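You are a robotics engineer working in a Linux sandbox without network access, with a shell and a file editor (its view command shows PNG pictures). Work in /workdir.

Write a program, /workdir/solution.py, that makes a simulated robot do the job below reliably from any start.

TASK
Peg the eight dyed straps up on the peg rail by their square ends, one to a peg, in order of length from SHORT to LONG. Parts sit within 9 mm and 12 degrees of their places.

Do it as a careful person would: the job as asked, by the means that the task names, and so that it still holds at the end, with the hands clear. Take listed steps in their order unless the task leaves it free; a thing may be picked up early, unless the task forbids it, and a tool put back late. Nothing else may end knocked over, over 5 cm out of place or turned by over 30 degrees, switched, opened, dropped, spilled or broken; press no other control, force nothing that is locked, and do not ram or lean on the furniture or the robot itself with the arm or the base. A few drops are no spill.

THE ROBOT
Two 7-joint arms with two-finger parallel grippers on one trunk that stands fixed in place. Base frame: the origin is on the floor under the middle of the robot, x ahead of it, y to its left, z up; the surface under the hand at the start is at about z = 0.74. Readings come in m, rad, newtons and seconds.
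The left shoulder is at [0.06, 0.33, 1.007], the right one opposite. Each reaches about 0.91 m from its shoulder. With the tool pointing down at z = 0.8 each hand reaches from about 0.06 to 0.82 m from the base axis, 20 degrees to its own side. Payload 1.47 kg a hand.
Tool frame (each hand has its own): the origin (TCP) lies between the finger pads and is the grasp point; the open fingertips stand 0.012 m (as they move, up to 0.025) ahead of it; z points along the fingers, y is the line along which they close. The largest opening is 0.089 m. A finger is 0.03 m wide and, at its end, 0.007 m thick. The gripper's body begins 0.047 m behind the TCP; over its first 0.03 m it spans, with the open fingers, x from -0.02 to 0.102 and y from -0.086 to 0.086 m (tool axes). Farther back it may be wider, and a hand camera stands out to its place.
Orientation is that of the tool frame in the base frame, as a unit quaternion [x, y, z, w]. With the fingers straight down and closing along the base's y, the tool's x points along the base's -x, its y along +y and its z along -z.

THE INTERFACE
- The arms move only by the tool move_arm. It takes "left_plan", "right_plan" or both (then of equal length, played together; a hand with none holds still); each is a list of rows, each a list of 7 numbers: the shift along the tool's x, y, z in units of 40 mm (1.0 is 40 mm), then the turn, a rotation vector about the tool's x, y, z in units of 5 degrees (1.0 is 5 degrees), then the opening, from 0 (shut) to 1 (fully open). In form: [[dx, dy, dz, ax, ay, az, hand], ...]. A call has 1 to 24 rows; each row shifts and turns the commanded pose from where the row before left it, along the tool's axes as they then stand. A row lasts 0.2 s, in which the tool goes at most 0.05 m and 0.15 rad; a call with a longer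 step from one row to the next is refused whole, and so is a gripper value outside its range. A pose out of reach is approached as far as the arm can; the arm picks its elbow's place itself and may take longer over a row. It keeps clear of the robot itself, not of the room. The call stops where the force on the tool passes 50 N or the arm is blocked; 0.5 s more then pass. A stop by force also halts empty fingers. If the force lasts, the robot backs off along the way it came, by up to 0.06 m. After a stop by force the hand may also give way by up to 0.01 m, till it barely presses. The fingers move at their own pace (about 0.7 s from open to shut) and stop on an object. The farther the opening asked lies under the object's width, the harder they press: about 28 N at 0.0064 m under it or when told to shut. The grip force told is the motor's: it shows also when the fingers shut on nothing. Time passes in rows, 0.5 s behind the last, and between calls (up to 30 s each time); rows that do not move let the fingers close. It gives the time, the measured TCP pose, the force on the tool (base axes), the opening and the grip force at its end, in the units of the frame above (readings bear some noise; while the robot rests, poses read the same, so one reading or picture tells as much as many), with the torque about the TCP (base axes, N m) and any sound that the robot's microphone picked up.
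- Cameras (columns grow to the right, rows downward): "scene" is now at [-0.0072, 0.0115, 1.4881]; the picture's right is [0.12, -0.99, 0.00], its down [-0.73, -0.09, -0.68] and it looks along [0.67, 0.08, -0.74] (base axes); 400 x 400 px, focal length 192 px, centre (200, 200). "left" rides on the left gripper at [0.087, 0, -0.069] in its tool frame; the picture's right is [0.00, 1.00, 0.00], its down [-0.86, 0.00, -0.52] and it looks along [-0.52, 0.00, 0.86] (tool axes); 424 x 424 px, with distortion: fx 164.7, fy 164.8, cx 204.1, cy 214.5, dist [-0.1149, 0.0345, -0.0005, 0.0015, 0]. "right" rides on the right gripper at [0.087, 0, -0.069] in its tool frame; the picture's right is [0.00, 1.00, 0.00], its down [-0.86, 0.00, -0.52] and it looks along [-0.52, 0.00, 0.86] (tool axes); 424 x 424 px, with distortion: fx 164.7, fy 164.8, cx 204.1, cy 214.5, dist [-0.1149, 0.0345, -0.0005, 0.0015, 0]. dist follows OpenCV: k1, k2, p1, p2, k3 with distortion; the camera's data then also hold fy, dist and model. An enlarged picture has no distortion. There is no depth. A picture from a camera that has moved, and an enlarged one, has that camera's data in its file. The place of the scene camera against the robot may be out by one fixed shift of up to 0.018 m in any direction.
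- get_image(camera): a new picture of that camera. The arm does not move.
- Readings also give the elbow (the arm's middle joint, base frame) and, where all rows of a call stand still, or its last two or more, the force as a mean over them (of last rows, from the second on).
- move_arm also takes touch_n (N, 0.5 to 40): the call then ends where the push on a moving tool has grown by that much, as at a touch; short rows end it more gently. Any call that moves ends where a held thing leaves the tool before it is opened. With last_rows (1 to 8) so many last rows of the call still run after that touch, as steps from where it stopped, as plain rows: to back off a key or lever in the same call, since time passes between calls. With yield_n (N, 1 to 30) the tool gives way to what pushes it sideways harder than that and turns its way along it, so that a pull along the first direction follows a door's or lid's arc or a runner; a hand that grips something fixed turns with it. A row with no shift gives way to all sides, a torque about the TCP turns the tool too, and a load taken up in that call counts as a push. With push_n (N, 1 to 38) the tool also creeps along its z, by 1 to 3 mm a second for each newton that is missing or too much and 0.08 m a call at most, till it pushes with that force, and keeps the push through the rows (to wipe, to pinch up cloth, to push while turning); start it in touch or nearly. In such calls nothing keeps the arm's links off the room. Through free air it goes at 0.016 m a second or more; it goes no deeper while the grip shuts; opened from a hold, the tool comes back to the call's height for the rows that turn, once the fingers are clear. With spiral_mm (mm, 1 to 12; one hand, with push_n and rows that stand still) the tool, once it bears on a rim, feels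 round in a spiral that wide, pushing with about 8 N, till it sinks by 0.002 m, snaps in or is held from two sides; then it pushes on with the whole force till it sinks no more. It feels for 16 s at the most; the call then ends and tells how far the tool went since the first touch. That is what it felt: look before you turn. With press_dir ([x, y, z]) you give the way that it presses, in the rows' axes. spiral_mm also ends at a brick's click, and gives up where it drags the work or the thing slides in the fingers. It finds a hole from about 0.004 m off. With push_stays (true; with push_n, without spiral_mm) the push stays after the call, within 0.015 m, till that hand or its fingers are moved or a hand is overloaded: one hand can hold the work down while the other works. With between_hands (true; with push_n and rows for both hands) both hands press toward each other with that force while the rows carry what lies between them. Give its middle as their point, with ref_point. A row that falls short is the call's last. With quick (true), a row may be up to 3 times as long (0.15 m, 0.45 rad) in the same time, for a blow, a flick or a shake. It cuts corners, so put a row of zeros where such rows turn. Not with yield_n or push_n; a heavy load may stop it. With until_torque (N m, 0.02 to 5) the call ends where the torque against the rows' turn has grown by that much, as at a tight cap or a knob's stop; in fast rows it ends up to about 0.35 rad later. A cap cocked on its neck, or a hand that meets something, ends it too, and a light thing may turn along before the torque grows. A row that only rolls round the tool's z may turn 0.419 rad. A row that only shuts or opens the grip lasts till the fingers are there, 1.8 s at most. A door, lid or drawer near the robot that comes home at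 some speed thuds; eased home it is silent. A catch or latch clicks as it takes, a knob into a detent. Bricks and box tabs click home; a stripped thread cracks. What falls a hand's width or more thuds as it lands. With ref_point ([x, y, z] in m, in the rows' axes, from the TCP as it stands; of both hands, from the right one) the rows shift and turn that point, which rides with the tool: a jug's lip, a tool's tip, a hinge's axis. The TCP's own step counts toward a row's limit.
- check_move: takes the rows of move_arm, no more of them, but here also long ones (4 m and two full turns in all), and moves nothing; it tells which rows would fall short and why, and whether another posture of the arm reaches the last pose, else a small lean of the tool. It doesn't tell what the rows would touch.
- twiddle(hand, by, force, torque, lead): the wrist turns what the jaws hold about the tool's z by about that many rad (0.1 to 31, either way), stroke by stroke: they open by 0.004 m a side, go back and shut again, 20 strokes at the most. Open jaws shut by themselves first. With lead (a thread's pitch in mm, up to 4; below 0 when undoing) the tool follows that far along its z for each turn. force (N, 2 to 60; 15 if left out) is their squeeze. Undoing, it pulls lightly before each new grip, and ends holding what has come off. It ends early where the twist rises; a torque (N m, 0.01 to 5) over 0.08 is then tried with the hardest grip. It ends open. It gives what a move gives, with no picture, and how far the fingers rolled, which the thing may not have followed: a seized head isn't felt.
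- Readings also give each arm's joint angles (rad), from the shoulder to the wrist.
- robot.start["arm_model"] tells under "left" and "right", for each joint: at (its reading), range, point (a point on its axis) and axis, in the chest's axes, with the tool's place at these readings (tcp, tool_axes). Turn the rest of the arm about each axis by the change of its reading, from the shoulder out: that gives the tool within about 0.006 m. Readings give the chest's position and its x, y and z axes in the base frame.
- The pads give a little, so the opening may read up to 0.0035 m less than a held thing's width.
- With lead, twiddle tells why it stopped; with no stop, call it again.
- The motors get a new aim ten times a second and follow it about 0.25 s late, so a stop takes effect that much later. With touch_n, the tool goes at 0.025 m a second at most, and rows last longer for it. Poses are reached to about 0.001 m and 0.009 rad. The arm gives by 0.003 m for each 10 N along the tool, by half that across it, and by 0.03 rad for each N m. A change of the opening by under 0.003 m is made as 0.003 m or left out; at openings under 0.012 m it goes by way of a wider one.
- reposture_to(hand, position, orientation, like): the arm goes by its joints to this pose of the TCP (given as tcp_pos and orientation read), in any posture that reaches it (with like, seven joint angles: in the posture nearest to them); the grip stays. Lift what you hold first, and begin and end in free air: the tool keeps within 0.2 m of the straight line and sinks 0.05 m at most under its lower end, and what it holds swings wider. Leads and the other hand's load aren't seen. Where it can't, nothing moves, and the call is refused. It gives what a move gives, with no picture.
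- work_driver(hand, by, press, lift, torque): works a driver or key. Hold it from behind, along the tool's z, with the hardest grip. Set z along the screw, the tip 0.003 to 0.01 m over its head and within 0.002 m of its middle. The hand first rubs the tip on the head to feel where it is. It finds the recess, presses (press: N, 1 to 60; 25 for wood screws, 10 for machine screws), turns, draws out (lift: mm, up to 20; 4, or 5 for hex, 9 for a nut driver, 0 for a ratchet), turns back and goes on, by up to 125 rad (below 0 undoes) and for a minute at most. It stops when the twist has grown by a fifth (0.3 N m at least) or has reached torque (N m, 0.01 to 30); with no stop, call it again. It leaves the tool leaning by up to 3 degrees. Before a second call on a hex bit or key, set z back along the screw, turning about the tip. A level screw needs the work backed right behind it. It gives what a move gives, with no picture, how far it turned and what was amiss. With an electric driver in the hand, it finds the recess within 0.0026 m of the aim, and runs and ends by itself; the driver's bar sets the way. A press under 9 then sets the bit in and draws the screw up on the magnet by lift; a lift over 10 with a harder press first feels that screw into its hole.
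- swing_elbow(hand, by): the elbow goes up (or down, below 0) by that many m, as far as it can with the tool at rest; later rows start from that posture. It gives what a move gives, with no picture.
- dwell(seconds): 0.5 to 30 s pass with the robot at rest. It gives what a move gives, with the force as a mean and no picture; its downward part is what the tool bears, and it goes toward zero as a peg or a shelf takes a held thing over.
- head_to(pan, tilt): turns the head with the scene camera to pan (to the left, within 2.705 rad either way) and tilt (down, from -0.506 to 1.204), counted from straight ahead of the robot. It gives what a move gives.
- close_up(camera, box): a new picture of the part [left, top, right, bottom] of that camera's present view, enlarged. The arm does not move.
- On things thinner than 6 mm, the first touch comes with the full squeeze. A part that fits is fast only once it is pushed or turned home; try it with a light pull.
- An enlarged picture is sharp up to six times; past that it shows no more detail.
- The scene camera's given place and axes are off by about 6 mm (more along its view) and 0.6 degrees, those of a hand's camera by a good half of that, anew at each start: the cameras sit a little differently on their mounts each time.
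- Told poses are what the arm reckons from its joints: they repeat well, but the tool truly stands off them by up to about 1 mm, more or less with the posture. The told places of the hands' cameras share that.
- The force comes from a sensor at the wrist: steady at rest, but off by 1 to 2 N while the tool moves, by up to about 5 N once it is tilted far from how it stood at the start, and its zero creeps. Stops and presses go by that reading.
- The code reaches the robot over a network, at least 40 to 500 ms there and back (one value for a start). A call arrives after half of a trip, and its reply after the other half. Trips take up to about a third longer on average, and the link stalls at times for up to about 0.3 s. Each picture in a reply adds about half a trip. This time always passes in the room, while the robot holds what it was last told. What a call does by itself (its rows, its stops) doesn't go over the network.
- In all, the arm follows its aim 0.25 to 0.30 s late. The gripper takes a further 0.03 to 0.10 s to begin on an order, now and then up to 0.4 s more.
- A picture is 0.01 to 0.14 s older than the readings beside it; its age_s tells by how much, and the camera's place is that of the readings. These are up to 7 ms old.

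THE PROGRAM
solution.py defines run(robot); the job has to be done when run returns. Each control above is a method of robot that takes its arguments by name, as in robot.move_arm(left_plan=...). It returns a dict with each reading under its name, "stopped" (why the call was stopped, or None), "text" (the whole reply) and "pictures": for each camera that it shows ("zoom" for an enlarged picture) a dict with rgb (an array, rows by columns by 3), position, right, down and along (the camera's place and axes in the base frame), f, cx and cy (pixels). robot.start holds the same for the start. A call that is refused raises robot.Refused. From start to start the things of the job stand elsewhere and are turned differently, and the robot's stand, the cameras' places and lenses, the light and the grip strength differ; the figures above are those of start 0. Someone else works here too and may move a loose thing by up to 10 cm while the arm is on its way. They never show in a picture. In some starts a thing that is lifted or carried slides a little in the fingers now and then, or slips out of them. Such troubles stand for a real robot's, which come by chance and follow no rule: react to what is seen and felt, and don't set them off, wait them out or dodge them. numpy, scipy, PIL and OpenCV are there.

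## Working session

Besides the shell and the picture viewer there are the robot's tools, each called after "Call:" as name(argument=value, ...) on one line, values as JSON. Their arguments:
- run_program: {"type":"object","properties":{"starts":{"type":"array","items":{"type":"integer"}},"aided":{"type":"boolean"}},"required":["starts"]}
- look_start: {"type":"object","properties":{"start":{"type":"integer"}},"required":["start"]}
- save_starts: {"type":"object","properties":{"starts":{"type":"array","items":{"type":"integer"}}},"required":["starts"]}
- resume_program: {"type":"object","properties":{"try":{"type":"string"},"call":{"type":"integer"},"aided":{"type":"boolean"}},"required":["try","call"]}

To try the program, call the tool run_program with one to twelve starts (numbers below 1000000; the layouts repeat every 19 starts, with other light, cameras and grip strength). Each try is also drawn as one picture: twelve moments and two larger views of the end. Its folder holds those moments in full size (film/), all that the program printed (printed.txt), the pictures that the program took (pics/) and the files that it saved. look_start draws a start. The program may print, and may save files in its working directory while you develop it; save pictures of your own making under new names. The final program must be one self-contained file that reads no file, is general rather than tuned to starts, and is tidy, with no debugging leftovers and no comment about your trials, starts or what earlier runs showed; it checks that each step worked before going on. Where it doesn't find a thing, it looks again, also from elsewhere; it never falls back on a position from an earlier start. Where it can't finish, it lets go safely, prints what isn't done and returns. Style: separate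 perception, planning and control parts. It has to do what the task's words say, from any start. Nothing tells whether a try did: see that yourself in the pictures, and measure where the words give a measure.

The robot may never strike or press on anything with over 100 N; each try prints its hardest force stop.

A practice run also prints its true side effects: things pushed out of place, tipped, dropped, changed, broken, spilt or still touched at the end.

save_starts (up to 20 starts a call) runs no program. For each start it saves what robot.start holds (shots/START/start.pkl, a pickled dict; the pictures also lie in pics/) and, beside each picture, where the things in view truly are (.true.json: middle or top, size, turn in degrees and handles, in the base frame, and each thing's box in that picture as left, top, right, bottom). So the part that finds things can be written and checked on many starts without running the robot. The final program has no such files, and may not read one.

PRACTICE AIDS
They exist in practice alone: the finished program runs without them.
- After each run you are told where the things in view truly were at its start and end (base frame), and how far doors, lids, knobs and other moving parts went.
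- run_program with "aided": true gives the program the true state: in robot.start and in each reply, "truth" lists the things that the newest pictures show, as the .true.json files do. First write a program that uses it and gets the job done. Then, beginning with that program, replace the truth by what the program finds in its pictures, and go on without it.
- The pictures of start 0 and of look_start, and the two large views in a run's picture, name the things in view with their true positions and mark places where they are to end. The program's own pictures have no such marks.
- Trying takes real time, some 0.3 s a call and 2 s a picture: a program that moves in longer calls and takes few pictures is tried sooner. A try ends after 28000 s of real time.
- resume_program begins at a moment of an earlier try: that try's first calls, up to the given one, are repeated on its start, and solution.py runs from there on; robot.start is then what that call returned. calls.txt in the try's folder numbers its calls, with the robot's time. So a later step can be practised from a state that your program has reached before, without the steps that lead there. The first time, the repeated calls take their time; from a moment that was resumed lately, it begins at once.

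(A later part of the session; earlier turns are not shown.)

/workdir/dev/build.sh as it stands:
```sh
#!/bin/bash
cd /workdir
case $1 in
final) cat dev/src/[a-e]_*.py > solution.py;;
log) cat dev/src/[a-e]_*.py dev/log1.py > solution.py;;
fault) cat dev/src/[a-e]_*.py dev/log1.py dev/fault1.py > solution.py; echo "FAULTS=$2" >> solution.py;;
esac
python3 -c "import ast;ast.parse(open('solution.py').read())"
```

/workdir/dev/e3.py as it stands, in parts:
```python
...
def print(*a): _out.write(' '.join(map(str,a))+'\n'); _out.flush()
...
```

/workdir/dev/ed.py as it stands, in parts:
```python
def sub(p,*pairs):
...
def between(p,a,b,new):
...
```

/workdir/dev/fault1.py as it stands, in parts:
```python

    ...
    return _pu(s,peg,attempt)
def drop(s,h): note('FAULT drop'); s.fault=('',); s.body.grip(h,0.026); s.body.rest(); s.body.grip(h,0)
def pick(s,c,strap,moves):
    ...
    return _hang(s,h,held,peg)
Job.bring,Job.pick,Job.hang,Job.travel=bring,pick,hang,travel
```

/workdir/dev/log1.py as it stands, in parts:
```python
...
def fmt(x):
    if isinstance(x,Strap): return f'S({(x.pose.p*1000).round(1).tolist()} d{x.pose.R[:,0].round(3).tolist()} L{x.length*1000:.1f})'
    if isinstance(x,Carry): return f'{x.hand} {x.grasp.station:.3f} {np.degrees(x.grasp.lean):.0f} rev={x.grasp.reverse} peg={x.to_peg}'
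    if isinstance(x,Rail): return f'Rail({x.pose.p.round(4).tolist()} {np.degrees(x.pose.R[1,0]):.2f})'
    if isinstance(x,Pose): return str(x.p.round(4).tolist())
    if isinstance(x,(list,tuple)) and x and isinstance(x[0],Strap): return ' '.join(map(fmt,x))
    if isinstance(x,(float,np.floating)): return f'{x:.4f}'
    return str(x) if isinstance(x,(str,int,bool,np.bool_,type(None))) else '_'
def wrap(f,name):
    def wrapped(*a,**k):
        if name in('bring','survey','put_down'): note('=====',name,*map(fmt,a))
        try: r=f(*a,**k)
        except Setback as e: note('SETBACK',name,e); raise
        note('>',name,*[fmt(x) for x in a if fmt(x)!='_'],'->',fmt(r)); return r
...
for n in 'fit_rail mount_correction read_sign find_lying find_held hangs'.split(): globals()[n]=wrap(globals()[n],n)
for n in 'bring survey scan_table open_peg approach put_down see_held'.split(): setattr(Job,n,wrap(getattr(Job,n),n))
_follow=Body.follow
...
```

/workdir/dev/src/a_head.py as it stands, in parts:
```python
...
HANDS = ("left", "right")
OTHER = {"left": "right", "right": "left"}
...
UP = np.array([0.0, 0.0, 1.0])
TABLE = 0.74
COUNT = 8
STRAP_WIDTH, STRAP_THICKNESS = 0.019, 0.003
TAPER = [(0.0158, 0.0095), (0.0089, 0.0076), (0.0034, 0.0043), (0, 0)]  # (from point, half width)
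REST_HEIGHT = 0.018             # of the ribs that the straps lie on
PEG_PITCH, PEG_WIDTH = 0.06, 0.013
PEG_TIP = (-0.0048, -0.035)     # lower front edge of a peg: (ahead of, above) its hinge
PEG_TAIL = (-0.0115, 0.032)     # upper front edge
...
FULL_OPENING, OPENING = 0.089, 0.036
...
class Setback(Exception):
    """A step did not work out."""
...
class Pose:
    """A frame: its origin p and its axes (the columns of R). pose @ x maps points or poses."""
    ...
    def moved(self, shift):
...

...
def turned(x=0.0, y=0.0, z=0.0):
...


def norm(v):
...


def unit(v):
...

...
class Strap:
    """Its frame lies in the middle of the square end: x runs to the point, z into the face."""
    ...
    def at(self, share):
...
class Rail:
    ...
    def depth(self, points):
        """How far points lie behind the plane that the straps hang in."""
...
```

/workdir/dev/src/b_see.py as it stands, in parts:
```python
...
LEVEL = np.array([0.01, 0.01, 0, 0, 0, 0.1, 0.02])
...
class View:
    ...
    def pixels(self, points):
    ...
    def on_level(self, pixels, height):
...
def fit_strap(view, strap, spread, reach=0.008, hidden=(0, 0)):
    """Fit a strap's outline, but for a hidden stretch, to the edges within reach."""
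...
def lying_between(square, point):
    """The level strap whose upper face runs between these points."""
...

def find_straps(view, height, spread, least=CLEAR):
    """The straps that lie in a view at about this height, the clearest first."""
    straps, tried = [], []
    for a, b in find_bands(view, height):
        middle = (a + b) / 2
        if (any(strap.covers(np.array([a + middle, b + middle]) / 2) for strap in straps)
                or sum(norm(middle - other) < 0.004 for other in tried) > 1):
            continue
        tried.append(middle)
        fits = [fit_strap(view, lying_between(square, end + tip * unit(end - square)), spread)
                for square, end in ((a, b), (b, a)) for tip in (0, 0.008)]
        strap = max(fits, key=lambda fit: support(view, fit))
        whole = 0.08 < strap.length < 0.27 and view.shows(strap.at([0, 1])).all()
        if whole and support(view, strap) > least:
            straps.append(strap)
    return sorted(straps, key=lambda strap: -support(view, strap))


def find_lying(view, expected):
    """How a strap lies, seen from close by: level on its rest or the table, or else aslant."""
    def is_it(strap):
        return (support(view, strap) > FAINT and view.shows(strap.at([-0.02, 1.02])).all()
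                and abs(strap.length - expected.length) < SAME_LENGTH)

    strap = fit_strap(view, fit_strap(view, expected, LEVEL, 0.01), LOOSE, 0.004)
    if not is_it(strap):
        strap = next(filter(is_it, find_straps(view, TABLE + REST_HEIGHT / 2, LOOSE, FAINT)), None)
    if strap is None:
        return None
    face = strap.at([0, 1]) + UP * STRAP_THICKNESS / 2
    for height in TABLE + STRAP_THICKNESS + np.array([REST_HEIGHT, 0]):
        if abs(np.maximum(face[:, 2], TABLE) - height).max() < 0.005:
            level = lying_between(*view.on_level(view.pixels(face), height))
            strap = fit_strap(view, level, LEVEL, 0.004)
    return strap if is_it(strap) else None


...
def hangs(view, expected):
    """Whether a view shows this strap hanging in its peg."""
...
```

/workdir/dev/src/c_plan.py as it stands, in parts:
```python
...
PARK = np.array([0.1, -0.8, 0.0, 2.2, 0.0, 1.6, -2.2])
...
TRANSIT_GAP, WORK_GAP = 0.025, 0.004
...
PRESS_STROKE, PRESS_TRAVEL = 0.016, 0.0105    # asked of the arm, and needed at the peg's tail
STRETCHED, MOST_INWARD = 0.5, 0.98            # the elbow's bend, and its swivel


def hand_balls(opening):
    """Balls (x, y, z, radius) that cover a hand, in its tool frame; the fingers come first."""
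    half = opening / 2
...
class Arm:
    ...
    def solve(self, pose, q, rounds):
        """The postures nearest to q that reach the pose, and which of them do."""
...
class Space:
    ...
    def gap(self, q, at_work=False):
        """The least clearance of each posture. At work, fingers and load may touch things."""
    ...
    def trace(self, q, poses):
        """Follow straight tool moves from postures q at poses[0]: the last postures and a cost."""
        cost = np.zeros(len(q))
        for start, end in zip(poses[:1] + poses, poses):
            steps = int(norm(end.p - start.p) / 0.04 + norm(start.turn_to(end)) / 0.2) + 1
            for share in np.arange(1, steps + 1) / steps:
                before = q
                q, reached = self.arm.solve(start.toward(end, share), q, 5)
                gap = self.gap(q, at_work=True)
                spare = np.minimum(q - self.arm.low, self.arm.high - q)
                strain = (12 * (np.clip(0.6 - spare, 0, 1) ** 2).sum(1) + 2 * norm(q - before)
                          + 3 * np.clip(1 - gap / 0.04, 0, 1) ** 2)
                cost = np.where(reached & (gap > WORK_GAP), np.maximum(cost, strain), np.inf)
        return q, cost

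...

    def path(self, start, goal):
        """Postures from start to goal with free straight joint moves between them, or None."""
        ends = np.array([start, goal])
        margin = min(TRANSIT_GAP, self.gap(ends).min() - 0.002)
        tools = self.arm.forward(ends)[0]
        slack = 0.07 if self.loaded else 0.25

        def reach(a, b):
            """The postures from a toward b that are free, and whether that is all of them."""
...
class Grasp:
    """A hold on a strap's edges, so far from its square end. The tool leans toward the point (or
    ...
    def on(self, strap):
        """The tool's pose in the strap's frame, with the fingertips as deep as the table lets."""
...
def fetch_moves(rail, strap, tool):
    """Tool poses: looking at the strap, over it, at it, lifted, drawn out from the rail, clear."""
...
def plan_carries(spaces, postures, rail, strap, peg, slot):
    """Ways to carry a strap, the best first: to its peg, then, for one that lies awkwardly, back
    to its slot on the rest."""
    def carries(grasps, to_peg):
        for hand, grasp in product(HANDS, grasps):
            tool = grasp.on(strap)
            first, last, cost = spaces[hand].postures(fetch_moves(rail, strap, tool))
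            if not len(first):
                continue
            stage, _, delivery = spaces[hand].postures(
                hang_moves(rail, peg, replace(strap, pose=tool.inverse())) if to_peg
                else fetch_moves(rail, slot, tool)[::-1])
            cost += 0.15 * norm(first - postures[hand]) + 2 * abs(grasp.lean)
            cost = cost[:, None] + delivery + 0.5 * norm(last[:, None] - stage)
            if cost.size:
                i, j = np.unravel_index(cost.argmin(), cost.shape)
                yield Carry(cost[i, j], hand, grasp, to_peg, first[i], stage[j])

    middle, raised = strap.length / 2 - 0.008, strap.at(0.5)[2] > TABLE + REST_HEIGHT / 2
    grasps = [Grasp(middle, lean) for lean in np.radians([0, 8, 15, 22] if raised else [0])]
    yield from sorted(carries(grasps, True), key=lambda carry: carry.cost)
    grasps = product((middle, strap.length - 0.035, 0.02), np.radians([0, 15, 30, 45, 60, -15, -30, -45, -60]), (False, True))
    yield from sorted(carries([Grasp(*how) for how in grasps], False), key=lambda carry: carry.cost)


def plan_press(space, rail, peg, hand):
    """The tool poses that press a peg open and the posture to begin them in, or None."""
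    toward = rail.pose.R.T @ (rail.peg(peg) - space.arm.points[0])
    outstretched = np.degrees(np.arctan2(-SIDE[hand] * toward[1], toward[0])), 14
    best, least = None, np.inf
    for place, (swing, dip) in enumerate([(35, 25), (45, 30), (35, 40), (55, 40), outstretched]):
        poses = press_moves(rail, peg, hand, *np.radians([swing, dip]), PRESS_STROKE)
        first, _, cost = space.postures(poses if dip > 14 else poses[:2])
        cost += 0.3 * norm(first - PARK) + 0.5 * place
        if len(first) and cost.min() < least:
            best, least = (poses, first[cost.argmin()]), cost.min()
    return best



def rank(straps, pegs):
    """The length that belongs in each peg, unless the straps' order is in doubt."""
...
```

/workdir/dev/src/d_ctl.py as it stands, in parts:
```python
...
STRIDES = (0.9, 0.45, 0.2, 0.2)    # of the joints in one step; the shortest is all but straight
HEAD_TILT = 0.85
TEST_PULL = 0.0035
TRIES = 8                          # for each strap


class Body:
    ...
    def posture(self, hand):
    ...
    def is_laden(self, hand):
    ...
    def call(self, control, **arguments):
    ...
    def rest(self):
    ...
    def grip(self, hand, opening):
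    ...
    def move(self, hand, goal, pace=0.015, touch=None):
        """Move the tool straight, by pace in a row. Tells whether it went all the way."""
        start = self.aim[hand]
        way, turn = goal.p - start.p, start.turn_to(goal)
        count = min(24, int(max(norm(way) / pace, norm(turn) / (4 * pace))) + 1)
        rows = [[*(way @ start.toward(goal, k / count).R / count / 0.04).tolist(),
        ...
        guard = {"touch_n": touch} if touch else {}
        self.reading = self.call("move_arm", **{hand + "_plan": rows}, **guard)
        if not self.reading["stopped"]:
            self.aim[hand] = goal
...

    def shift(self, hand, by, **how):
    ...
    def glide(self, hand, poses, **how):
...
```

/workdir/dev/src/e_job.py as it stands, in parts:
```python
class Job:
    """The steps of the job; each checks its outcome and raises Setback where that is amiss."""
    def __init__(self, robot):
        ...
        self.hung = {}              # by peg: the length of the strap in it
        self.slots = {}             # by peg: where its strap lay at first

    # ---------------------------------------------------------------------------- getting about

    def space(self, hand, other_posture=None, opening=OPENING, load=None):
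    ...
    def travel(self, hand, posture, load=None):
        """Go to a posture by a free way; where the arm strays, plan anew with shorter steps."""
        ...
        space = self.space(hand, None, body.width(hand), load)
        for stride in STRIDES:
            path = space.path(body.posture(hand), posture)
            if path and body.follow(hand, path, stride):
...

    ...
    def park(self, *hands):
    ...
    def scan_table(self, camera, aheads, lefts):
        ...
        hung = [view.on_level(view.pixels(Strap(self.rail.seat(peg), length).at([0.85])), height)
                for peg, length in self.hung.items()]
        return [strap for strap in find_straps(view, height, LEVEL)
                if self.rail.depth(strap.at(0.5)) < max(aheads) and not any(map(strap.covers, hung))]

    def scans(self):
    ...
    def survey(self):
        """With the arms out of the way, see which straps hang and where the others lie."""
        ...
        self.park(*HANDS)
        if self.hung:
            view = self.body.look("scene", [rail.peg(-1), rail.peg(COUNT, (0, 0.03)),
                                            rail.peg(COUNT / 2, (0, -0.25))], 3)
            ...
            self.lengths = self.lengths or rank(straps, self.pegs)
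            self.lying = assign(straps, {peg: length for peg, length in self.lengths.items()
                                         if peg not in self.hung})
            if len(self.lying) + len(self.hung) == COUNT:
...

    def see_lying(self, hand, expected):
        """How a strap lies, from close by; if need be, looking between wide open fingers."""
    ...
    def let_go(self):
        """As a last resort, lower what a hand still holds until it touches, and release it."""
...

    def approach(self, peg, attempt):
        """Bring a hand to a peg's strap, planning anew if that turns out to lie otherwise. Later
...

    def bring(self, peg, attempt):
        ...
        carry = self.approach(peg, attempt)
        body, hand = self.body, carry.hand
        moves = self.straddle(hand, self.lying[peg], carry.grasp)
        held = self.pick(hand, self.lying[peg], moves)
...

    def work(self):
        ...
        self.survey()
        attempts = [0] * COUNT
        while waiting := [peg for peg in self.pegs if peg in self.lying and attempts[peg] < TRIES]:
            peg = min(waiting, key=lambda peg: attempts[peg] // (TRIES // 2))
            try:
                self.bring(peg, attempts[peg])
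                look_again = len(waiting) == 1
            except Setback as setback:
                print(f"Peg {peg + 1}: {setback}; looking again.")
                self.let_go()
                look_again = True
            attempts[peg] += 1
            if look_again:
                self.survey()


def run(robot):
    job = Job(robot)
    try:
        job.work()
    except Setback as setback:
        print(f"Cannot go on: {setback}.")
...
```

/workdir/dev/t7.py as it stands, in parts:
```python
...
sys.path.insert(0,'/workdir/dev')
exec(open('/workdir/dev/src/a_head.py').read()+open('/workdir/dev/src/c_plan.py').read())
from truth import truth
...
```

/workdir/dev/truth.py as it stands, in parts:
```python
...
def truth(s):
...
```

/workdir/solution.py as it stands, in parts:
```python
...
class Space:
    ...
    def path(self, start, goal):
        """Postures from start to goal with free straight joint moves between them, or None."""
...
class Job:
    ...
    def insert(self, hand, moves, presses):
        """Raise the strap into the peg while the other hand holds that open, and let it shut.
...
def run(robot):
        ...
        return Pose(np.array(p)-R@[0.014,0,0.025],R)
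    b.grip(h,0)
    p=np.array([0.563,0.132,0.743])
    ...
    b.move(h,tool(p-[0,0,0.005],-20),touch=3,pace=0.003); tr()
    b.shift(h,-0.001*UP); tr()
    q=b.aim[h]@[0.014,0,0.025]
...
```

Call:
resume_program(try="030_start6668", call=95, aided=true)

```text
start 6668: the program ran to its end; ended at 158 s after 19 calls; force stops 0; side effects: none; picture: runs/031_start6668/film.png
truly, at the start (base frame, m): black dyed short strap middle [0.358, -0.125, 0.759], turned -95.0 degrees; brown dyed short strap middle [0.378, 0.083, 0.759], turned -95.0 degrees; black dyed short strap middle [0.348, -0.228, 0.759], turned -95.0 degrees; beige dyed short strap middle [0.368, -0.021, 0.759], turned -95.0 degrees; brown dyed short strap middle [0.382, 0.134, 0.759], turned -95.0 degrees; black dyed short strap middle [0.353, -0.176, 0.759], turned -95.0 degrees; red dyed short strap middle [0.373, 0.031, 0.759], turned -95.0 degrees; black dyed short strap middle [0.363, -0.073, 0.759], turned -95.0 degrees; second rail peg jaw middle [0.575, 0.1, 1.022], turned to -0.0 degrees (shut 0.0, open 27.0); third rail peg jaw middle [0.575, 0.04, 1.022], turned to -0.0 degrees (shut 0.0, open 27.0); first rail peg jaw middle [0.575, 0.16, 1.022], turned to -0.0 degrees (shut 0.0, open 27.0); fourth rail peg jaw middle [0.575, -0.02, 1.022], turned to -0.0 degrees (shut 0.0, open 27.0); fifth rail peg jaw middle [0.575, -0.08, 1.022], turned to -0.0 degrees (shut 0.0, open 27.0); seventh rail peg jaw middle [0.575, -0.2, 1.022], turned to -0.0 degrees (shut 0.0, open 27.0); sixth rail peg jaw middle [0.575, -0.14, 1.022], turned to -0.0 degrees (shut 0.0, open 27.0); eighth rail peg jaw middle [0.575, -0.26, 1.022], turned to -0.0 degrees (shut 0.0, open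 27.0)
truly, at the end (base frame, m): black dyed short strap middle [0.514, 0.04, 0.741], turned 20.0 degrees; brown dyed short strap middle [0.378, 0.083, 0.759], turned -95.0 degrees; black dyed short strap middle [0.348, -0.228, 0.759], turned -95.0 degrees; beige dyed short strap middle [0.368, -0.021, 0.759], turned -95.0 degrees; brown dyed short strap middle [0.382, 0.134, 0.759], turned -95.0 degrees; black dyed short strap middle [0.353, -0.176, 0.759], turned -95.0 degrees; red dyed short strap middle [0.373, 0.031, 0.759], turned -95.0 degrees; black dyed short strap middle [0.363, -0.073, 0.759], turned -95.0 degrees; strap rest middle [0.365, -0.047, 0.749], turned -95.0 degrees; second rail peg jaw middle [0.575, 0.1, 1.022], turned to -0.0 degrees (shut 0.0, open 27.0); third rail peg jaw middle [0.575, 0.04, 1.022], turned to -0.0 degrees (shut 0.0, open 27.0); first rail peg jaw middle [0.575, 0.16, 1.022], turned to -0.0 degrees (shut 0.0, open 27.0)
truly, parts that move: second rail peg jaw turns from 0 (shut) to 27 (open) degrees: -0 at the start, -0 to -0 on the way, -0 at the end; third rail peg jaw turns from 0 (shut) to 27 (open) degrees: -0 at the start, -0 to -0 on the way, -0 at the end; first rail peg jaw turns from 0 (shut) to 27 (open) degrees: -0 at the start, -0 to -0 on the way, -0 at the end; fourth rail peg jaw turns from 0 (shut) to 27 (open) degrees: -0 at the start, -0 to -0 on the way, -0 at the end; fifth rail peg jaw turns from 0 (shut) to 27 (open) degrees: -0 at the start, -0 to -0 on the way, -0 at the end; seventh rail peg jaw turns from 0 (shut) to 27 (open) degrees: -0 at the start, -0 to -0 on the way, -0 at the end; sixth rail peg jaw turns from 0 (shut) to 27 (open) degrees: -0 at the start, -0 to -0 on the way, -0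 at the end; eighth rail peg jaw turns from 0 (shut) to 27 (open) degrees: -0 at the start, -0 to -0 on the way, -0 at the end
['arm_model', 'chest axes', 'chest position', 'head pan, tilt', 'left_contact_force', 'left_elbow', 'left_finger_force', 'left_ft_torque', 'left_grip_width', 'left_joint angles', 'left_orientation', 'left_tcp_pos', 'pictures', 'right_contact_force', 'right_elbow', 'right_finger_force', 'right_ft_torque', 'right_grip_width', 'right_joint angles', 'right_orientation', 'right_tcp_pos', 'stopped', 'taken', 'text', 'time', 'truth'] ['right']
True
[0.5604 0.1329 0.7918] [ 0.  -0.3  0.2] None [([0.567, 0.097, 0.741], 7.0)]
[0.5606 0.133  0.7705] [-0.3 -0.3  0.2] stopped in row 9 (right hand): the force on the tool changed by as much as was asked; the  [([0.568, 0.098, 0.741], 8.0)]
[0.5608 0.1331 0.7705] [-0.2 -0.4  1.5] None [([0.568, 0.098, 0.741], 8.0)]
[0.5595 0.1314 0.7706] [ 0.3 -0.1  2.4] None [([0.574, 0.099, 0.741], 19.0)]
[0.4998 0.1319 0.7706] [1.  0.  2.6] None [([0.516, 0.099, 0.741], 20.0)]
[0.498  0.0727 0.7705] [-0.1  1.1  3. ] None [([0.514, 0.041, 0.741], 20.0)]
[0.4993 0.0712 0.7989] [ 0.1  0.2 -0.6] None [([0.514, 0.04, 0.741], 20.0)]
```

```bash
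cd /workdir && sed -i 's/b.grip(h,0)$/b.grip(h,0.0125)/; s/b.shift(h,-0.001\*UP); tr()/b.shift(h,-0.0015*UP); tr()/' solution.py; tail -22 solution.py | head -12; python3 - <<'E'
import sys; sys.path.insert(0,'/workdir/dev')
from truth import truth
for s in range(19):
    T=truth(s); r=[t for t in T if 'rest' in t['name']]; p=[t for t in T if 'pivot' in t][0]
    print(s,p['pivot'][0],[(t['centre'],t['size'],t['yaw']) for t in r], {t['name'] for t in T if 'dyed' not in t['name'] and 'peg' not in t['name']})
E
```

```text
    print(sorted(robot.start.keys()), list(robot.start.get('pictures',{})))
    for c in ('left','right','scene'):
        robot.start['pictures'][c]=robot.get_image(camera=c)['pictures'][c]
    job=Job(robot); b=job.body; h='right'
    job.rail=Rail(Pose([0.58,-0.05,1.025]))
    def tr():
        r=robot.get_image(camera=h)
        print(b.pose(h).p,b.force(h),b.reading['stopped'] and b.reading['stopped'][:90],[(t['centre'],t['yaw']) for t in r['truth'] if 'dyed' in t['name'] and max(t['size'])<0.115])
    def tool(p,yaw,dip=55):
        R=(turned(z=np.radians(yaw))@turned(y=np.pi/2+np.radians(dip))).R
        return Pose(np.array(p)-R@[0.014,0,0.025],R)
    b.grip(h,0.0125)
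0 0.73 [] set()
1 0.68 [] set()
2 0.73 [] set()
3 0.68 [] set()
4 0.58 [] set()
5 0.73 [] set()
6 0.63 [] set()
7 0.68 [] set()
8 0.73 [] set()
9 0.68 [] set()
10 0.58 [] set()
11 0.78 [] set()
12 0.68 [] set()
13 0.73 [] set()
14 0.78 [] set()
15 0.78 [] set()
16 0.63 [] set()
17 0.68 [] set()
18 0.58 [] set()
```

Call:
resume_program(try="030_start6668", call=95, aided=true)

```text
start 6668: the program ran to its end; ended at 158 s after 19 calls; force stops 0; side effects: none; picture: runs/032_start6668/film.png
truly, at the start (base frame, m): black dyed short strap middle [0.358, -0.125, 0.759], turned -95.0 degrees; brown dyed short strap middle [0.378, 0.083, 0.759], turned -95.0 degrees; black dyed short strap middle [0.348, -0.228, 0.759], turned -95.0 degrees; beige dyed short strap middle [0.368, -0.021, 0.759], turned -95.0 degrees; brown dyed short strap middle [0.382, 0.134, 0.759], turned -95.0 degrees; black dyed short strap middle [0.353, -0.176, 0.759], turned -95.0 degrees; red dyed short strap middle [0.373, 0.031, 0.759], turned -95.0 degrees; black dyed short strap middle [0.363, -0.073, 0.759], turned -95.0 degrees; second rail peg jaw middle [0.575, 0.1, 1.022], turned to -0.0 degrees (shut 0.0, open 27.0); third rail peg jaw middle [0.575, 0.04, 1.022], turned to -0.0 degrees (shut 0.0, open 27.0); first rail peg jaw middle [0.575, 0.16, 1.022], turned to -0.0 degrees (shut 0.0, open 27.0); fourth rail peg jaw middle [0.575, -0.02, 1.022], turned to -0.0 degrees (shut 0.0, open 27.0); fifth rail peg jaw middle [0.575, -0.08, 1.022], turned to -0.0 degrees (shut 0.0, open 27.0); seventh rail peg jaw middle [0.575, -0.2, 1.022], turned to -0.0 degrees (shut 0.0, open 27.0); sixth rail peg jaw middle [0.575, -0.14, 1.022], turned to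 -0.0 degrees (shut 0.0, open 27.0); eighth rail peg jaw middle [0.575, -0.26, 1.022], turned to -0.0 degrees (shut 0.0, open 27.0)
truly, at the end (base frame, m): black dyed short strap middle [0.521, 0.046, 0.741], turned 33.0 degrees; brown dyed short strap middle [0.378, 0.083, 0.759], turned -95.0 degrees; black dyed short strap middle [0.348, -0.228, 0.759], turned -95.0 degrees; beige dyed short strap middle [0.368, -0.021, 0.759], turned -95.0 degrees; brown dyed short strap middle [0.382, 0.134, 0.759], turned -95.0 degrees; black dyed short strap middle [0.353, -0.176, 0.759], turned -95.0 degrees; red dyed short strap middle [0.373, 0.031, 0.759], turned -95.0 degrees; black dyed short strap middle [0.363, -0.073, 0.759], turned -95.0 degrees; strap rest middle [0.365, -0.047, 0.749], turned -95.0 degrees; second rail peg jaw middle [0.575, 0.1, 1.022], turned to -0.0 degrees (shut 0.0, open 27.0); third rail peg jaw middle [0.575, 0.04, 1.022], turned to -0.0 degrees (shut 0.0, open 27.0); first rail peg jaw middle [0.575, 0.16, 1.022], turned to -0.0 degrees (shut 0.0, open 27.0)
truly, parts that move: second rail peg jaw turns from 0 (shut) to 27 (open) degrees: -0 at the start, -0 to -0 on the way, -0 at the end; third rail peg jaw turns from 0 (shut) to 27 (open) degrees: -0 at the start, -0 to -0 on the way, -0 at the end; first rail peg jaw turns from 0 (shut) to 27 (open) degrees: -0 at the start, -0 to -0 on the way, -0 at the end; fourth rail peg jaw turns from 0 (shut) to 27 (open) degrees: -0 at the start, -0 to -0 on the way, -0 at the end; fifth rail peg jaw turns from 0 (shut) to 27 (open) degrees: -0 at the start, -0 to -0 on the way, -0 at the end; seventh rail peg jaw turns from 0 (shut) to 27 (open) degrees: -0 at the start, -0 to -0 on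 the way, -0 at the end; sixth rail peg jaw turns from 0 (shut) to 27 (open) degrees: -0 at the start, -0 to -0 on the way, -0 at the end; eighth rail peg jaw turns from 0 (shut) to 27 (open) degrees: -0 at the start, -0 to -0 on the way, -0 at the end
['arm_model', 'chest axes', 'chest position', 'head pan, tilt', 'left_contact_force', 'left_elbow', 'left_finger_force', 'left_ft_torque', 'left_grip_width', 'left_joint angles', 'left_orientation', 'left_tcp_pos', 'pictures', 'right_contact_force', 'right_elbow', 'right_finger_force', 'right_ft_torque', 'right_grip_width', 'right_joint angles', 'right_orientation', 'right_tcp_pos', 'stopped', 'taken', 'text', 'time', 'truth'] ['right']
True
[0.5606 0.1332 0.7912] [-0.1  0.  -0.3] None [([0.567, 0.097, 0.741], 7.0)]
[0.5609 0.1329 0.7714] [-0.3 -0.2  0. ] stopped in row 9 (right hand): the force on the tool changed by as much as was asked; the  [([0.568, 0.098, 0.741], 7.0)]
[0.5604 0.133  0.7713] [-0.7 -1.2  3.5] None [([0.567, 0.098, 0.741], 7.0)]
[0.5598 0.1314 0.7713] [ 0.3 -0.1  2.2] None [([0.582, 0.104, 0.741], 32.0)]
[0.5002 0.1314 0.7712] [0.9 0.1 3.3] None [([0.524, 0.103, 0.741], 32.0)]
[0.4987 0.0735 0.7713] [-0.4  1.3  3.8] None [([0.522, 0.048, 0.741], 33.0)]
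[0.4991 0.0716 0.7992] [ 0.   0.  -0.5] None [([0.521, 0.046, 0.741], 33.0)]
```

```bash
cd /workdir/dev && python3 - <<'E'
from ed import *
sub('a_head.py',('REST_HEIGHT = 0.018             # of the ribs that the straps lie on\n','REST_HEIGHT = 0.018             # of the ribs that the straps lie on\nREST_DEPTH = 0.09               # over these ribs\n'))
between('b_see.py','''    face = strap.at([0, 1]) + UP * STRAP_THICKNESS / 2
    for height in''','    return strap if is_it','''    for height in (REST_HEIGHT, 0):
        if abs(np.maximum(strap.at([0, 1])[:, 2] - TABLE, 0) - height).max() < 0.0065:
            strap = fit_strap(view, levelled(view, strap, height), LEVEL, 0.004)
''')
sub('b_see.py',('''        if abs(np.maximum(strap.at([0, 1])[:, 2] - TABLE, 0) - height).max() < 0.0065:
''','''        ends = strap.at([0, 1])[:, 2] - STRAP_THICKNESS / 2 - TABLE
        if abs(np.maximum(ends, 0) - height).max() < 0.005:
'''),('def find_straps(','''def levelled(view, strap, height):
    """The strap that looks the same in this view, but lies level at this height over the table."""
    face = view.pixels(strap.at([0, 1]) + UP * STRAP_THICKNESS / 2)
    return lying_between(*view.on_level(face, TABLE + height + STRAP_THICKNESS))


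def find_straps('''))
sub('c_plan.py',('''        for start, end in zip(poses[:1] + poses, poses):
            steps''','''        for start, end in zip(poses[:1] + poses, poses):
            if np.isinf(cost).all():
                break
            steps'''),
('''    def path(self, start, goal):''','''    def way_out(self, posture):
        """A tool pose close by that has more room, if this posture has hardly any; else None."""
        here, best, most = self.arm.pose(posture), None, self.gap(posture[None])[0]
        ways = [-here.R[:, 2], *product((-1, 0), (-1, 0, 1), (0, 1))] if most < WORK_GAP else []
        for way in ways:
            pose = here.moved(0.02 * unit(np.array(way)))
            q, reached = self.arm.solve(pose, posture[None], 6)
            if reached[0] and self.gap(q)[0] > most + 0.001:
                best, most = pose, self.gap(q)[0]
        return best

    def path(self, start, goal):'''),
('''    grasps = product((middle, strap.length - 0.035, 0.02), np.radians([0, 15, 30, 45, 60, -15, -30, -45, -60]), (False, True))
    yield from sorted(carries([Grasp(*how) for how in grasps], False), key=lambda carry: carry.cost)
''','''    grasps = [Grasp(station, sign * lean, reverse != (sign < 0)) for station, sign, (lean, reverse)
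              in product((middle, strap.length - 0.03, 0.02), (1, -1), LOW_HOLDS)]
    yield from sorted(carries(grasps, False), key=lambda carry: carry.cost)


def behind_rest(slot, strap):
    """How far a strap lies behind the rest that has this slot."""
    away = slot.pose.R[:, 0] * np.sign(slot.pose.R[0, 0])
    return ((strap.at([0, 1]) - slot.at(0.5)) @ away).min() - REST_DEPTH / 2


def plan_drag(spaces, rail, strap, slot, goal):
    """A way to drag a fallen strap toward a goal with the fingertips, and to turn its point to the
    robot: the hand, its first posture and its poses, of which the third and fourth touch."""
    heading = rail.pose.R.T @ strap.pose.R[:, 0]
    askew = np.arctan2(heading[1], -heading[0])
    room = max(behind_rest(slot, strap) - STRAP_WIDTH / 2, 0)
    for most, station, swing, (lean, reverse), hand in product(
            (1.1, 0.6, 0), (strap.length - 0.02, strap.length / 2, 0.015), (0, 0.4, -0.4),
            LOW_HOLDS[1:], HANDS):
        spot, turn = strap.pose @ [station, 0, 0], np.clip(1.4 * askew, -most, most)
        way = rail.shift(*np.clip((goal - spot) @ rail.pose.R[:, :2], (-room, -0.04), (0, 0.04)))
        first, last = (Strap(Pose(point, rail.pose.R) @ turned(z=yaw) @ turned(y=np.pi), 0)
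                       for point, yaw in ((spot, swing - turn / 2), (spot + way, swing + turn / 2)))
        tool = Grasp(0, lean, reverse).on(first)
        moves = fetch_moves(rail, first, tool)[:3] + fetch_moves(rail, last, tool)[2::-1]
        postures, _, cost = spaces[hand].postures(moves)
        if len(postures):
            return hand, postures[(cost + 0.3 * norm(postures - PARK)).argmin()], moves
    return None
'''),
('''STRETCHED, MOST_INWARD = 0.5, 0.98            # the elbow's bend, and its swivel
''','''STRETCHED, MOST_INWARD = 0.5, 0.98            # the elbow's bend, and its swivel

# Leans that take a hand in under the rail, and whether its camera is then on top.
LOW_HOLDS = [(0, False), (0.35, False), (0.6, False), (0.6, True), (0.8, True), (0.95, True)]
'''),
('''    return best



def rank''','''    return best


def rank'''))
sub('d_ctl.py',('''TRIES = 8  ''','''TRIES = 16 '''),
('''        self.reading = self.call("move_arm", **{hand + "_plan": rows}, **guard)
        if not''','''        laden = self.is_laden(hand)
        self.reading = self.call("move_arm", **{hand + "_plan": rows}, **guard)
        if laden and not self.is_laden(hand):
            self.aim[hand] = self.pose(hand)
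            raise Setback("the strap slipped from the fingers")
        if not'''))
sub('e_job.py',('''        self.slots = {}             # by peg: where its strap lay at first
''','''        self.slots = {}             # by peg: where its strap lay at first
        self.attempts = [0] * COUNT
        self.setbacks = [0] * COUNT  # in a row
'''),
('''        for stride in STRIDES:
            path =''','''        for _ in range(4):
            if pose := space.way_out(body.posture(hand)):
                body.shift(hand, pose.p - space.arm.pose(body.posture(hand)).p, touch=8)
        for stride in STRIDES:
            path ='''),
('''        return [strap for strap in find_straps(view, height, LEVEL)
                if self.rail.depth(strap.at(0.5)) < max(aheads) and not any(map(strap.covers, hung))]
''','''        straps = [strap for strap in find_straps(view, height, LEVEL)
                  if self.rail.depth(strap.at(0.5)) < max(aheads)
                  and not any(map(strap.covers, hung))]
        lowered = [levelled(view, strap, 0) for strap in straps]
        return [low if self.has_fallen(low) else strap for strap, low in zip(straps, lowered)]

    def has_fallen(self, strap):
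        """Whether a strap lies on the table behind the rest."""
        return any(behind_rest(slot, strap) > -0.01 for slot in self.slots.values())
'''),
('''        if self.hung:
            view''','''        if any(self.attempts):
            view'''),
('''self.hung.items()
                         if hangs(''','''self.lengths.items()
                         if self.attempts[peg] and hangs('''))
between('e_job.py','    def approach(','        body, hand = self.body, carry.hand\n        moves = self.straddle','''    def spaces(self):
        return {hand: self.space(hand, PARK) for hand in HANDS}

    def begin(self, hand, posture, opening):
        self.park(OTHER[hand])
        self.body.grip(hand, opening)
        self.travel(hand, posture)

    def drag(self, peg):
        """Draw a fallen strap over the table, toward the open space before the empty pegs."""
        body, strap = self.body, self.lying[peg]
        goal = self.rail.peg(np.mean([peg for peg in self.pegs if peg not in self.hung]), (-0.1, 0))
        plan = plan_drag(self.spaces(), self.rail, strap, self.slots[peg], goal)
        if plan is None:
            raise Setback("the strap lies out of reach")
        hand, posture, (_, over, down, dragged, *away) = plan
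        self.begin(hand, posture, DRAG_OPENING)
        body.glide(hand, [over])
        if body.move(hand, down.moved(-0.003 * UP), touch=3, pace=0.003):
            raise Setback("the strap was not felt")
        height = body.aim[hand].p[2] - down.p[2] - DRAG_PRESS
        for pose in (down, dragged):
            body.move(hand, pose.moved(height * UP), touch=12)
        body.glide(hand, away)

    def approach(self, peg):
        """Bring a hand to a peg's strap, planning anew if that turns out to lie otherwise; after
        setbacks, by later plans. Gives the plan, or None if the strap cannot be taken there."""
        body = self.body
        if self.setbacks[peg] % 3 == 2 and self.has_fallen(self.lying[peg]):
            return None
        for _ in range(3):
            expected = self.lying[peg]
            carries = plan_carries(self.spaces(), {hand: body.posture(hand) for hand in HANDS},
                                   self.rail, expected, peg, self.slots[peg])
            *_, carry = None, *islice(carries, self.setbacks[peg] // 2 + 1)
            if carry is None:
                break
            self.begin(carry.hand, carry.fetching, OPENING)
            self.lying[peg] = self.see_lying(carry.hand, expected)
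            if norm(self.lying[peg].at([0, 1]) - expected.at([0, 1])).max() < 0.012:
                break
        return carry

    def bring(self, peg, carry):
        """Fetch a peg's strap, and hang it up or lay it ready for that. If that goes wrong, the
        strap is laid where it was taken."""
''')
between('e_job.py','        attempts = [0] * COUNT\n        while','def run(','''        while waiting := [peg for peg in self.pegs
                          if peg in self.lying and self.attempts[peg] < TRIES]:
            peg = min(waiting, key=lambda peg: self.setbacks[peg] // 4 + self.attempts[peg] // 8)
            self.attempts[peg] += 1
            try:
                if carry := self.approach(peg):
                    self.bring(peg, carry)
                else:
                    self.drag(peg)
                self.setbacks[peg] = 0
            except Setback as setback:
                print(f"Peg {peg + 1}: {setback}; looking again.")
                self.setbacks[peg] += 1
                self.let_go()
            if self.setbacks[peg] or carry is None or len(waiting) == 1:
                self.survey()


''')
sub('d_ctl.py',('TEST_PULL = 0.0035\n','TEST_PULL = 0.0035\nDRAG_OPENING, DRAG_PRESS = 0.0125, 0.0015\n'))
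s=open('log1.py').read().replace("if name in('bring','survey','put_down')","if name in('approach','survey','put_down','drag')").replace("'bring survey scan_table open_peg approach put_down see_held'","'bring survey scan_table open_peg approach put_down drag'").replace("' '.join(map(fmt,x))","'\\n     '+'\\n     '.join(map(fmt,x))"); open('log1.py','w').write(s)
s=open('fault1.py').read(); s=s[:s.index('_pu=')]+'''
_ap=Job.approach; _pick=Job.pick; _hang=Job.hang; _tr=Job.travel; _ins=Job.insert
def approach(s,peg):
    s.fault=FAULTS.pop(peg,('',))
    if s.fault[0]=='moved': s.lying[peg]=replace(s.lying[peg],pose=s.lying[peg].pose.moved(s.fault[1]))
    return _ap(s,peg)
def insert(s,h,moves,presses):
    if s.fault[0]=='under':
        a=s.body.aim[h]; s.body.move(h,Pose(a.p,(turned(x=s.fault[1],y=s.fault[2])@a).R)); drop(s,h); raise Setback('fault')
    return _ins(s,h,moves,presses)
'''+s[s.index('def drop'):s.index('Job.bring,')]+'Job.approach,Job.pick,Job.hang,Job.travel,Job.insert=approach,pick,hang,travel,insert\n'; open('fault1.py','w').write(s)
E
./build.sh fault "{0:('under',0.1,0),2:('under',-0.1,0.05),4:('stage',),5:('under',0.05,0.05),7:('under',0,0)}"
```

```text
(no output)
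```

Call:
run_program(starts=[6668,2859])

```text
start 6668: the program ran to its end; ended at 2819 s after 1625 calls; force stops 0; side effects: none; picture: runs/033_start6668/film.png
truly, at the start (base frame, m): black dyed short strap middle [0.358, -0.125, 0.759], turned -95.0 degrees; brown dyed short strap middle [0.378, 0.083, 0.759], turned -95.0 degrees; black dyed short strap middle [0.348, -0.228, 0.759], turned -95.0 degrees; beige dyed short strap middle [0.368, -0.021, 0.759], turned -95.0 degrees; brown dyed short strap middle [0.382, 0.134, 0.759], turned -95.0 degrees; black dyed short strap middle [0.353, -0.176, 0.759], turned -95.0 degrees; red dyed short strap middle [0.373, 0.031, 0.759], turned -95.0 degrees; black dyed short strap middle [0.363, -0.073, 0.759], turned -95.0 degrees; second rail peg jaw middle [0.575, 0.1, 1.022], turned to -0.0 degrees (shut 0.0, open 27.0); third rail peg jaw middle [0.575, 0.04, 1.022], turned to -0.0 degrees (shut 0.0, open 27.0); first rail peg jaw middle [0.575, 0.16, 1.022], turned to -0.0 degrees (shut 0.0, open 27.0); fourth rail peg jaw middle [0.575, -0.02, 1.022], turned to -0.0 degrees (shut 0.0, open 27.0); fifth rail peg jaw middle [0.575, -0.08, 1.022], turned to -0.0 degrees (shut 0.0, open 27.0); seventh rail peg jaw middle [0.575, -0.2, 1.022], turned to -0.0 degrees (shut 0.0, open 27.0); sixth rail peg jaw middle [0.575, -0.14, 1.022], turned to -0.0 degrees (shut 0.0, open 27.0); eighth rail peg jaw middle [0.575, -0.26, 1.022], turned to -0.0 degrees (shut 0.0, open 27.0)
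truly, at the end (base frame, m): black dyed short strap middle [0.579, 0.16, 0.958], turned 90.0 degrees; brown dyed short strap middle [0.579, 0.1, 0.95], turned -90.0 degrees; black dyed short strap middle [0.573, 0.116, 0.741], turned 175.0 degrees; beige dyed short strap middle [0.579, -0.021, 0.933], turned -90.0 degrees; brown dyed short strap middle [0.579, -0.081, 0.928], turned 90.0 degrees; black dyed short strap middle [0.67, -0.17, 0.743], turned -111.0 degrees; red dyed short strap middle [0.579, -0.201, 0.912], turned 90.0 degrees; black dyed short strap middle [0.579, -0.261, 0.905], turned -90.0 degrees; eighth rail peg jaw middle [0.575, -0.26, 1.022], turned to 4.9 degrees (shut 0.0, open 27.0); seventh rail peg jaw middle [0.575, -0.2, 1.022], turned to 5.1 degrees (shut 0.0, open 27.0); first rail peg jaw middle [0.575, 0.16, 1.022], turned to 5.2 degrees (shut 0.0, open 27.0); sixth rail peg jaw middle [0.575, -0.14, 1.022], turned to -0.0 degrees (shut 0.0, open 27.0); second rail peg jaw middle [0.575, 0.1, 1.022], turned to 4.8 degrees (shut 0.0, open 27.0); fifth rail peg jaw middle [0.574, -0.08, 1.023], turned to 6.5 degrees (shut 0.0, open 27.0); third rail peg jaw middle [0.575, 0.04, 1.022], turned to -0.0 degrees (shut 0.0, open 27.0); fourth rail peg jaw middle [0.575, -0.02, 1.022], turned to 5.0 degrees (shut 0.0, open 27.0)
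truly, parts that move: second rail peg jaw turns from 0 (shut) to 27 (open) degrees: -0 at the start, -0 to 18.2 on the way, 4.8 at the end; third rail peg jaw turns from 0 (shut) to 27 (open) degrees: -0 at the start, -0 to -0 on the way, -0 at the end; first rail peg jaw turns from 0 (shut) to 27 (open) degrees: -0 at the start, -0 to 20.2 on the way, 5.2 at the end; fourth rail peg jaw turns from 0 (shut) to 27 (open) degrees: -0 at the start, -0 to 18.2 on the way, 5 at the end; fifth rail peg jaw turns from 0 (shut) to 27 (open) degrees: -0 at the start, -0 to 21 on the way, 6.5 at the end; seventh rail peg jaw turns from 0 (shut) to 27 (open) degrees: -0 at the start, -0 to 21 on the way, 5.1 at the end; sixth rail peg jaw turns from 0 (shut) to 27 (open) degrees: -0 at the start, -0 to -0 on the way, -0 at the end; eighth rail peg jaw turns from 0 (shut) to 27 (open) degrees: -0 at the start, -0 to 18.8 on the way, 4.9 at the end
Peg 1: fault; looking again.
Peg 1: no room for the left arm; looking again.
Peg 1: no room for the fingers beside the strap; looking again.
Peg 1: no room for the fingers beside the strap; looking again.
Peg 1: no room for the fingers beside the strap; looking again.
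Peg 1: no room for the fingers beside the strap; looking again.
Peg 3: fault; looking again.
Peg 5: the strap is not seen in the hand; looking again.
Peg 5: no room for the left arm; looking again.
Peg 5: no room for the left arm; looking again.
Peg 6: fault; looking again.
Peg 7: no room for the fingers beside the strap; looking again.
Peg 7: no room for the fingers beside the strap; looking again.
Peg 7: no room for the fingers beside the strap; looking again.
Peg 7: no room for the fingers beside the strap; looking again.
Peg 8: no room for the fingers beside the strap; looking again.
Peg 8: no room for the fingers beside the strap; looking again.
Peg 1: no room for the fingers beside the strap; looking again.
Peg 1: no room for the fingers beside the strap; looking again.
Peg 7: no room for the left arm; looking again.
Peg 7: no room for the left arm; looking again.
Peg 7: no room for the fingers beside the strap; looking again.
Peg 7: no room for the fingers beside the strap; looking again.
Peg 7: no room for the right arm; looking again.
Peg 7: no room for the right arm; looking again.
Peg 7: the right arm was stopped: stopped (right hand): the held thing left the tool; the commanded pose is now the measured one; looking again.
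Peg 7: the strap slipped from the fingers; looking again.
Not done: no strap hangs in pegs [3, 6], counted from the left.

start 2859: the program ran to its end; ended at 2362 s after 1256 calls; force stops 0; side effects: none; picture: runs/033_start2859/film.png
truly, at the start (base frame, m): black dyed short strap middle [0.523, -0.028, 0.759], turned -86.0 degrees; brown dyed short strap middle [0.506, 0.179, 0.759], turned -86.0 degrees; black dyed short strap middle [0.531, -0.132, 0.759], turned -86.0 degrees; beige dyed short strap middle [0.514, 0.075, 0.759], turned -86.0 degrees; brown dyed short strap middle [0.502, 0.231, 0.759], turned -86.0 degrees; black dyed short strap middle [0.527, -0.08, 0.759], turned -86.0 degrees; red dyed short strap middle [0.51, 0.127, 0.759], turned -86.0 degrees; black dyed short strap middle [0.519, 0.023, 0.759], turned -86.0 degrees; seventh rail peg jaw middle [0.675, -0.1, 1.022], turned to -0.0 degrees (shut 0.0, open 27.0); eighth rail peg jaw middle [0.675, -0.16, 1.022], turned to -0.0 degrees (shut 0.0, open 27.0); sixth rail peg jaw middle [0.675, -0.04, 1.022], turned to -0.0 degrees (shut 0.0, open 27.0); fifth rail peg jaw middle [0.675, 0.02, 1.022], turned to -0.0 degrees (shut 0.0, open 27.0); third rail peg jaw middle [0.675, 0.14, 1.022], turned to -0.0 degrees (shut 0.0, open 27.0); second rail peg jaw middle [0.675, 0.2, 1.022], turned to -0.0 degrees (shut 0.0, open 27.0); fourth rail peg jaw middle [0.675, 0.08, 1.022], turned to -0.0 degrees (shut 0.0, open 27.0); first rail peg jaw middle [0.675, 0.26, 1.022], turned to -0.0 degrees (shut 0.0, open 27.0)
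truly, at the end (base frame, m): black dyed short strap middle [0.611, 0.288, 0.741], turned -90.0 degrees; brown dyed short strap middle [0.679, 0.199, 0.949], turned -90.0 degrees; black dyed short strap middle [0.733, 0.048, 0.741], turned -148.0 degrees; beige dyed short strap middle [0.679, 0.079, 0.935], turned -90.0 degrees; brown dyed short strap middle [0.679, 0.02, 0.927], turned -90.0 degrees; black dyed short strap middle [0.679, -0.039, 0.919], turned -90.0 degrees; red dyed short strap middle [0.679, -0.1, 0.913], turned -90.0 degrees; black dyed short strap middle [0.679, -0.16, 0.905], turned -90.0 degrees; first rail peg jaw middle [0.675, 0.26, 1.022], turned to -0.0 degrees (shut 0.0, open 27.0); second rail peg jaw middle [0.675, 0.2, 1.022], turned to 5.1 degrees (shut 0.0, open 27.0); eighth rail peg jaw middle [0.675, -0.16, 1.022], turned to 4.7 degrees (shut 0.0, open 27.0); third rail peg jaw middle [0.675, 0.14, 1.022], turned to -0.0 degrees (shut 0.0, open 27.0); seventh rail peg jaw middle [0.675, -0.1, 1.022], turned to 5.2 degrees (shut 0.0, open 27.0); fourth rail peg jaw middle [0.675, 0.08, 1.022], turned to 4.9 degrees (shut 0.0, open 27.0)
truly, parts that move: seventh rail peg jaw turns from 0 (shut) to 27 (open) degrees: -0 at the start, -0 to 19.8 on the way, 5.2 at the end; eighth rail peg jaw turns from 0 (shut) to 27 (open) degrees: -0 at the start, -0 to 17.7 on the way, 4.7 at the end; sixth rail peg jaw turns from 0 (shut) to 27 (open) degrees: -0 at the start, -0 to 18.5 on the way, 5 at the end; fifth rail peg jaw turns from 0 (shut) to 27 (open) degrees: -0 at the start, -0 to 18.7 on the way, 5.1 at the end; third rail peg jaw turns from 0 (shut) to 27 (open) degrees: -0 at the start, -0 to -0 on the way, -0 at the end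; second rail peg jaw turns from 0 (shut) to 27 (open) degrees: -0 at the start, -0 to 20.2 on the way, 5.1 at the end; fourth rail peg jaw turns from 0 (shut) to 27 (open) degrees: -0 at the start, -0 to 17.6 on the way, 4.9 at the end; first rail peg jaw turns from 0 (shut) to 27 (open) degrees: -0 at the start, -0 to -0 on the way, -0 at the end
Peg 1: fault; looking again.
Peg 1: the strap no longer lies where it was seen; looking again.
Peg 1: the strap no longer lies where it was seen; looking again.
Peg 1: the strap no longer lies where it was seen; looking again.
Peg 1: no room for the fingers beside the strap; looking again.
Peg 1: no room for the fingers beside the strap; looking again.
Peg 3: fault; looking again.
Peg 5: no room for the right arm; looking again.
Peg 5: no room for the right arm; looking again.
Peg 6: fault; looking again.
Peg 6: no room for the left arm; looking again.
Peg 6: no room for the left arm; looking again.
Peg 6: no room for the left arm; looking again.
Peg 8: no room for the left arm; looking again.
Peg 8: no room for the left arm; looking again.
Peg 8: no room for the left arm; looking again.
Peg 8: no room for the left arm; looking again.
Peg 1: the strap no longer lies where it was seen; looking again.
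Peg 1: the strap no longer lies where it was seen; looking again.
Peg 1: the strap no longer lies where it was seen; looking again.
Peg 1: the strap no longer lies where it was seen; looking again.
Peg 1: the strap no longer lies where it was seen; looking again.
Peg 3: the strap lies out of reach; looking again.
Peg 3: the strap lies out of reach; looking again.
Peg 3: the strap lies out of reach; looking again.
Peg 3: the strap lies out of reach; looking again.
Peg 8: no room for the right arm; looking again.
Peg 8: no room for the right arm; looking again.
Peg 8: no room for the right arm; looking again.
Peg 8: no room for the right arm; looking again.
Peg 3: the strap lies out of reach; looking again.
Peg 3: the strap lies out of reach; looking again.
Peg 3: the strap lies out of reach; looking again.
Peg 3: the strap lies out of reach; looking again.
Not done: no strap hangs in pegs [1, 3], counted from the left.
```

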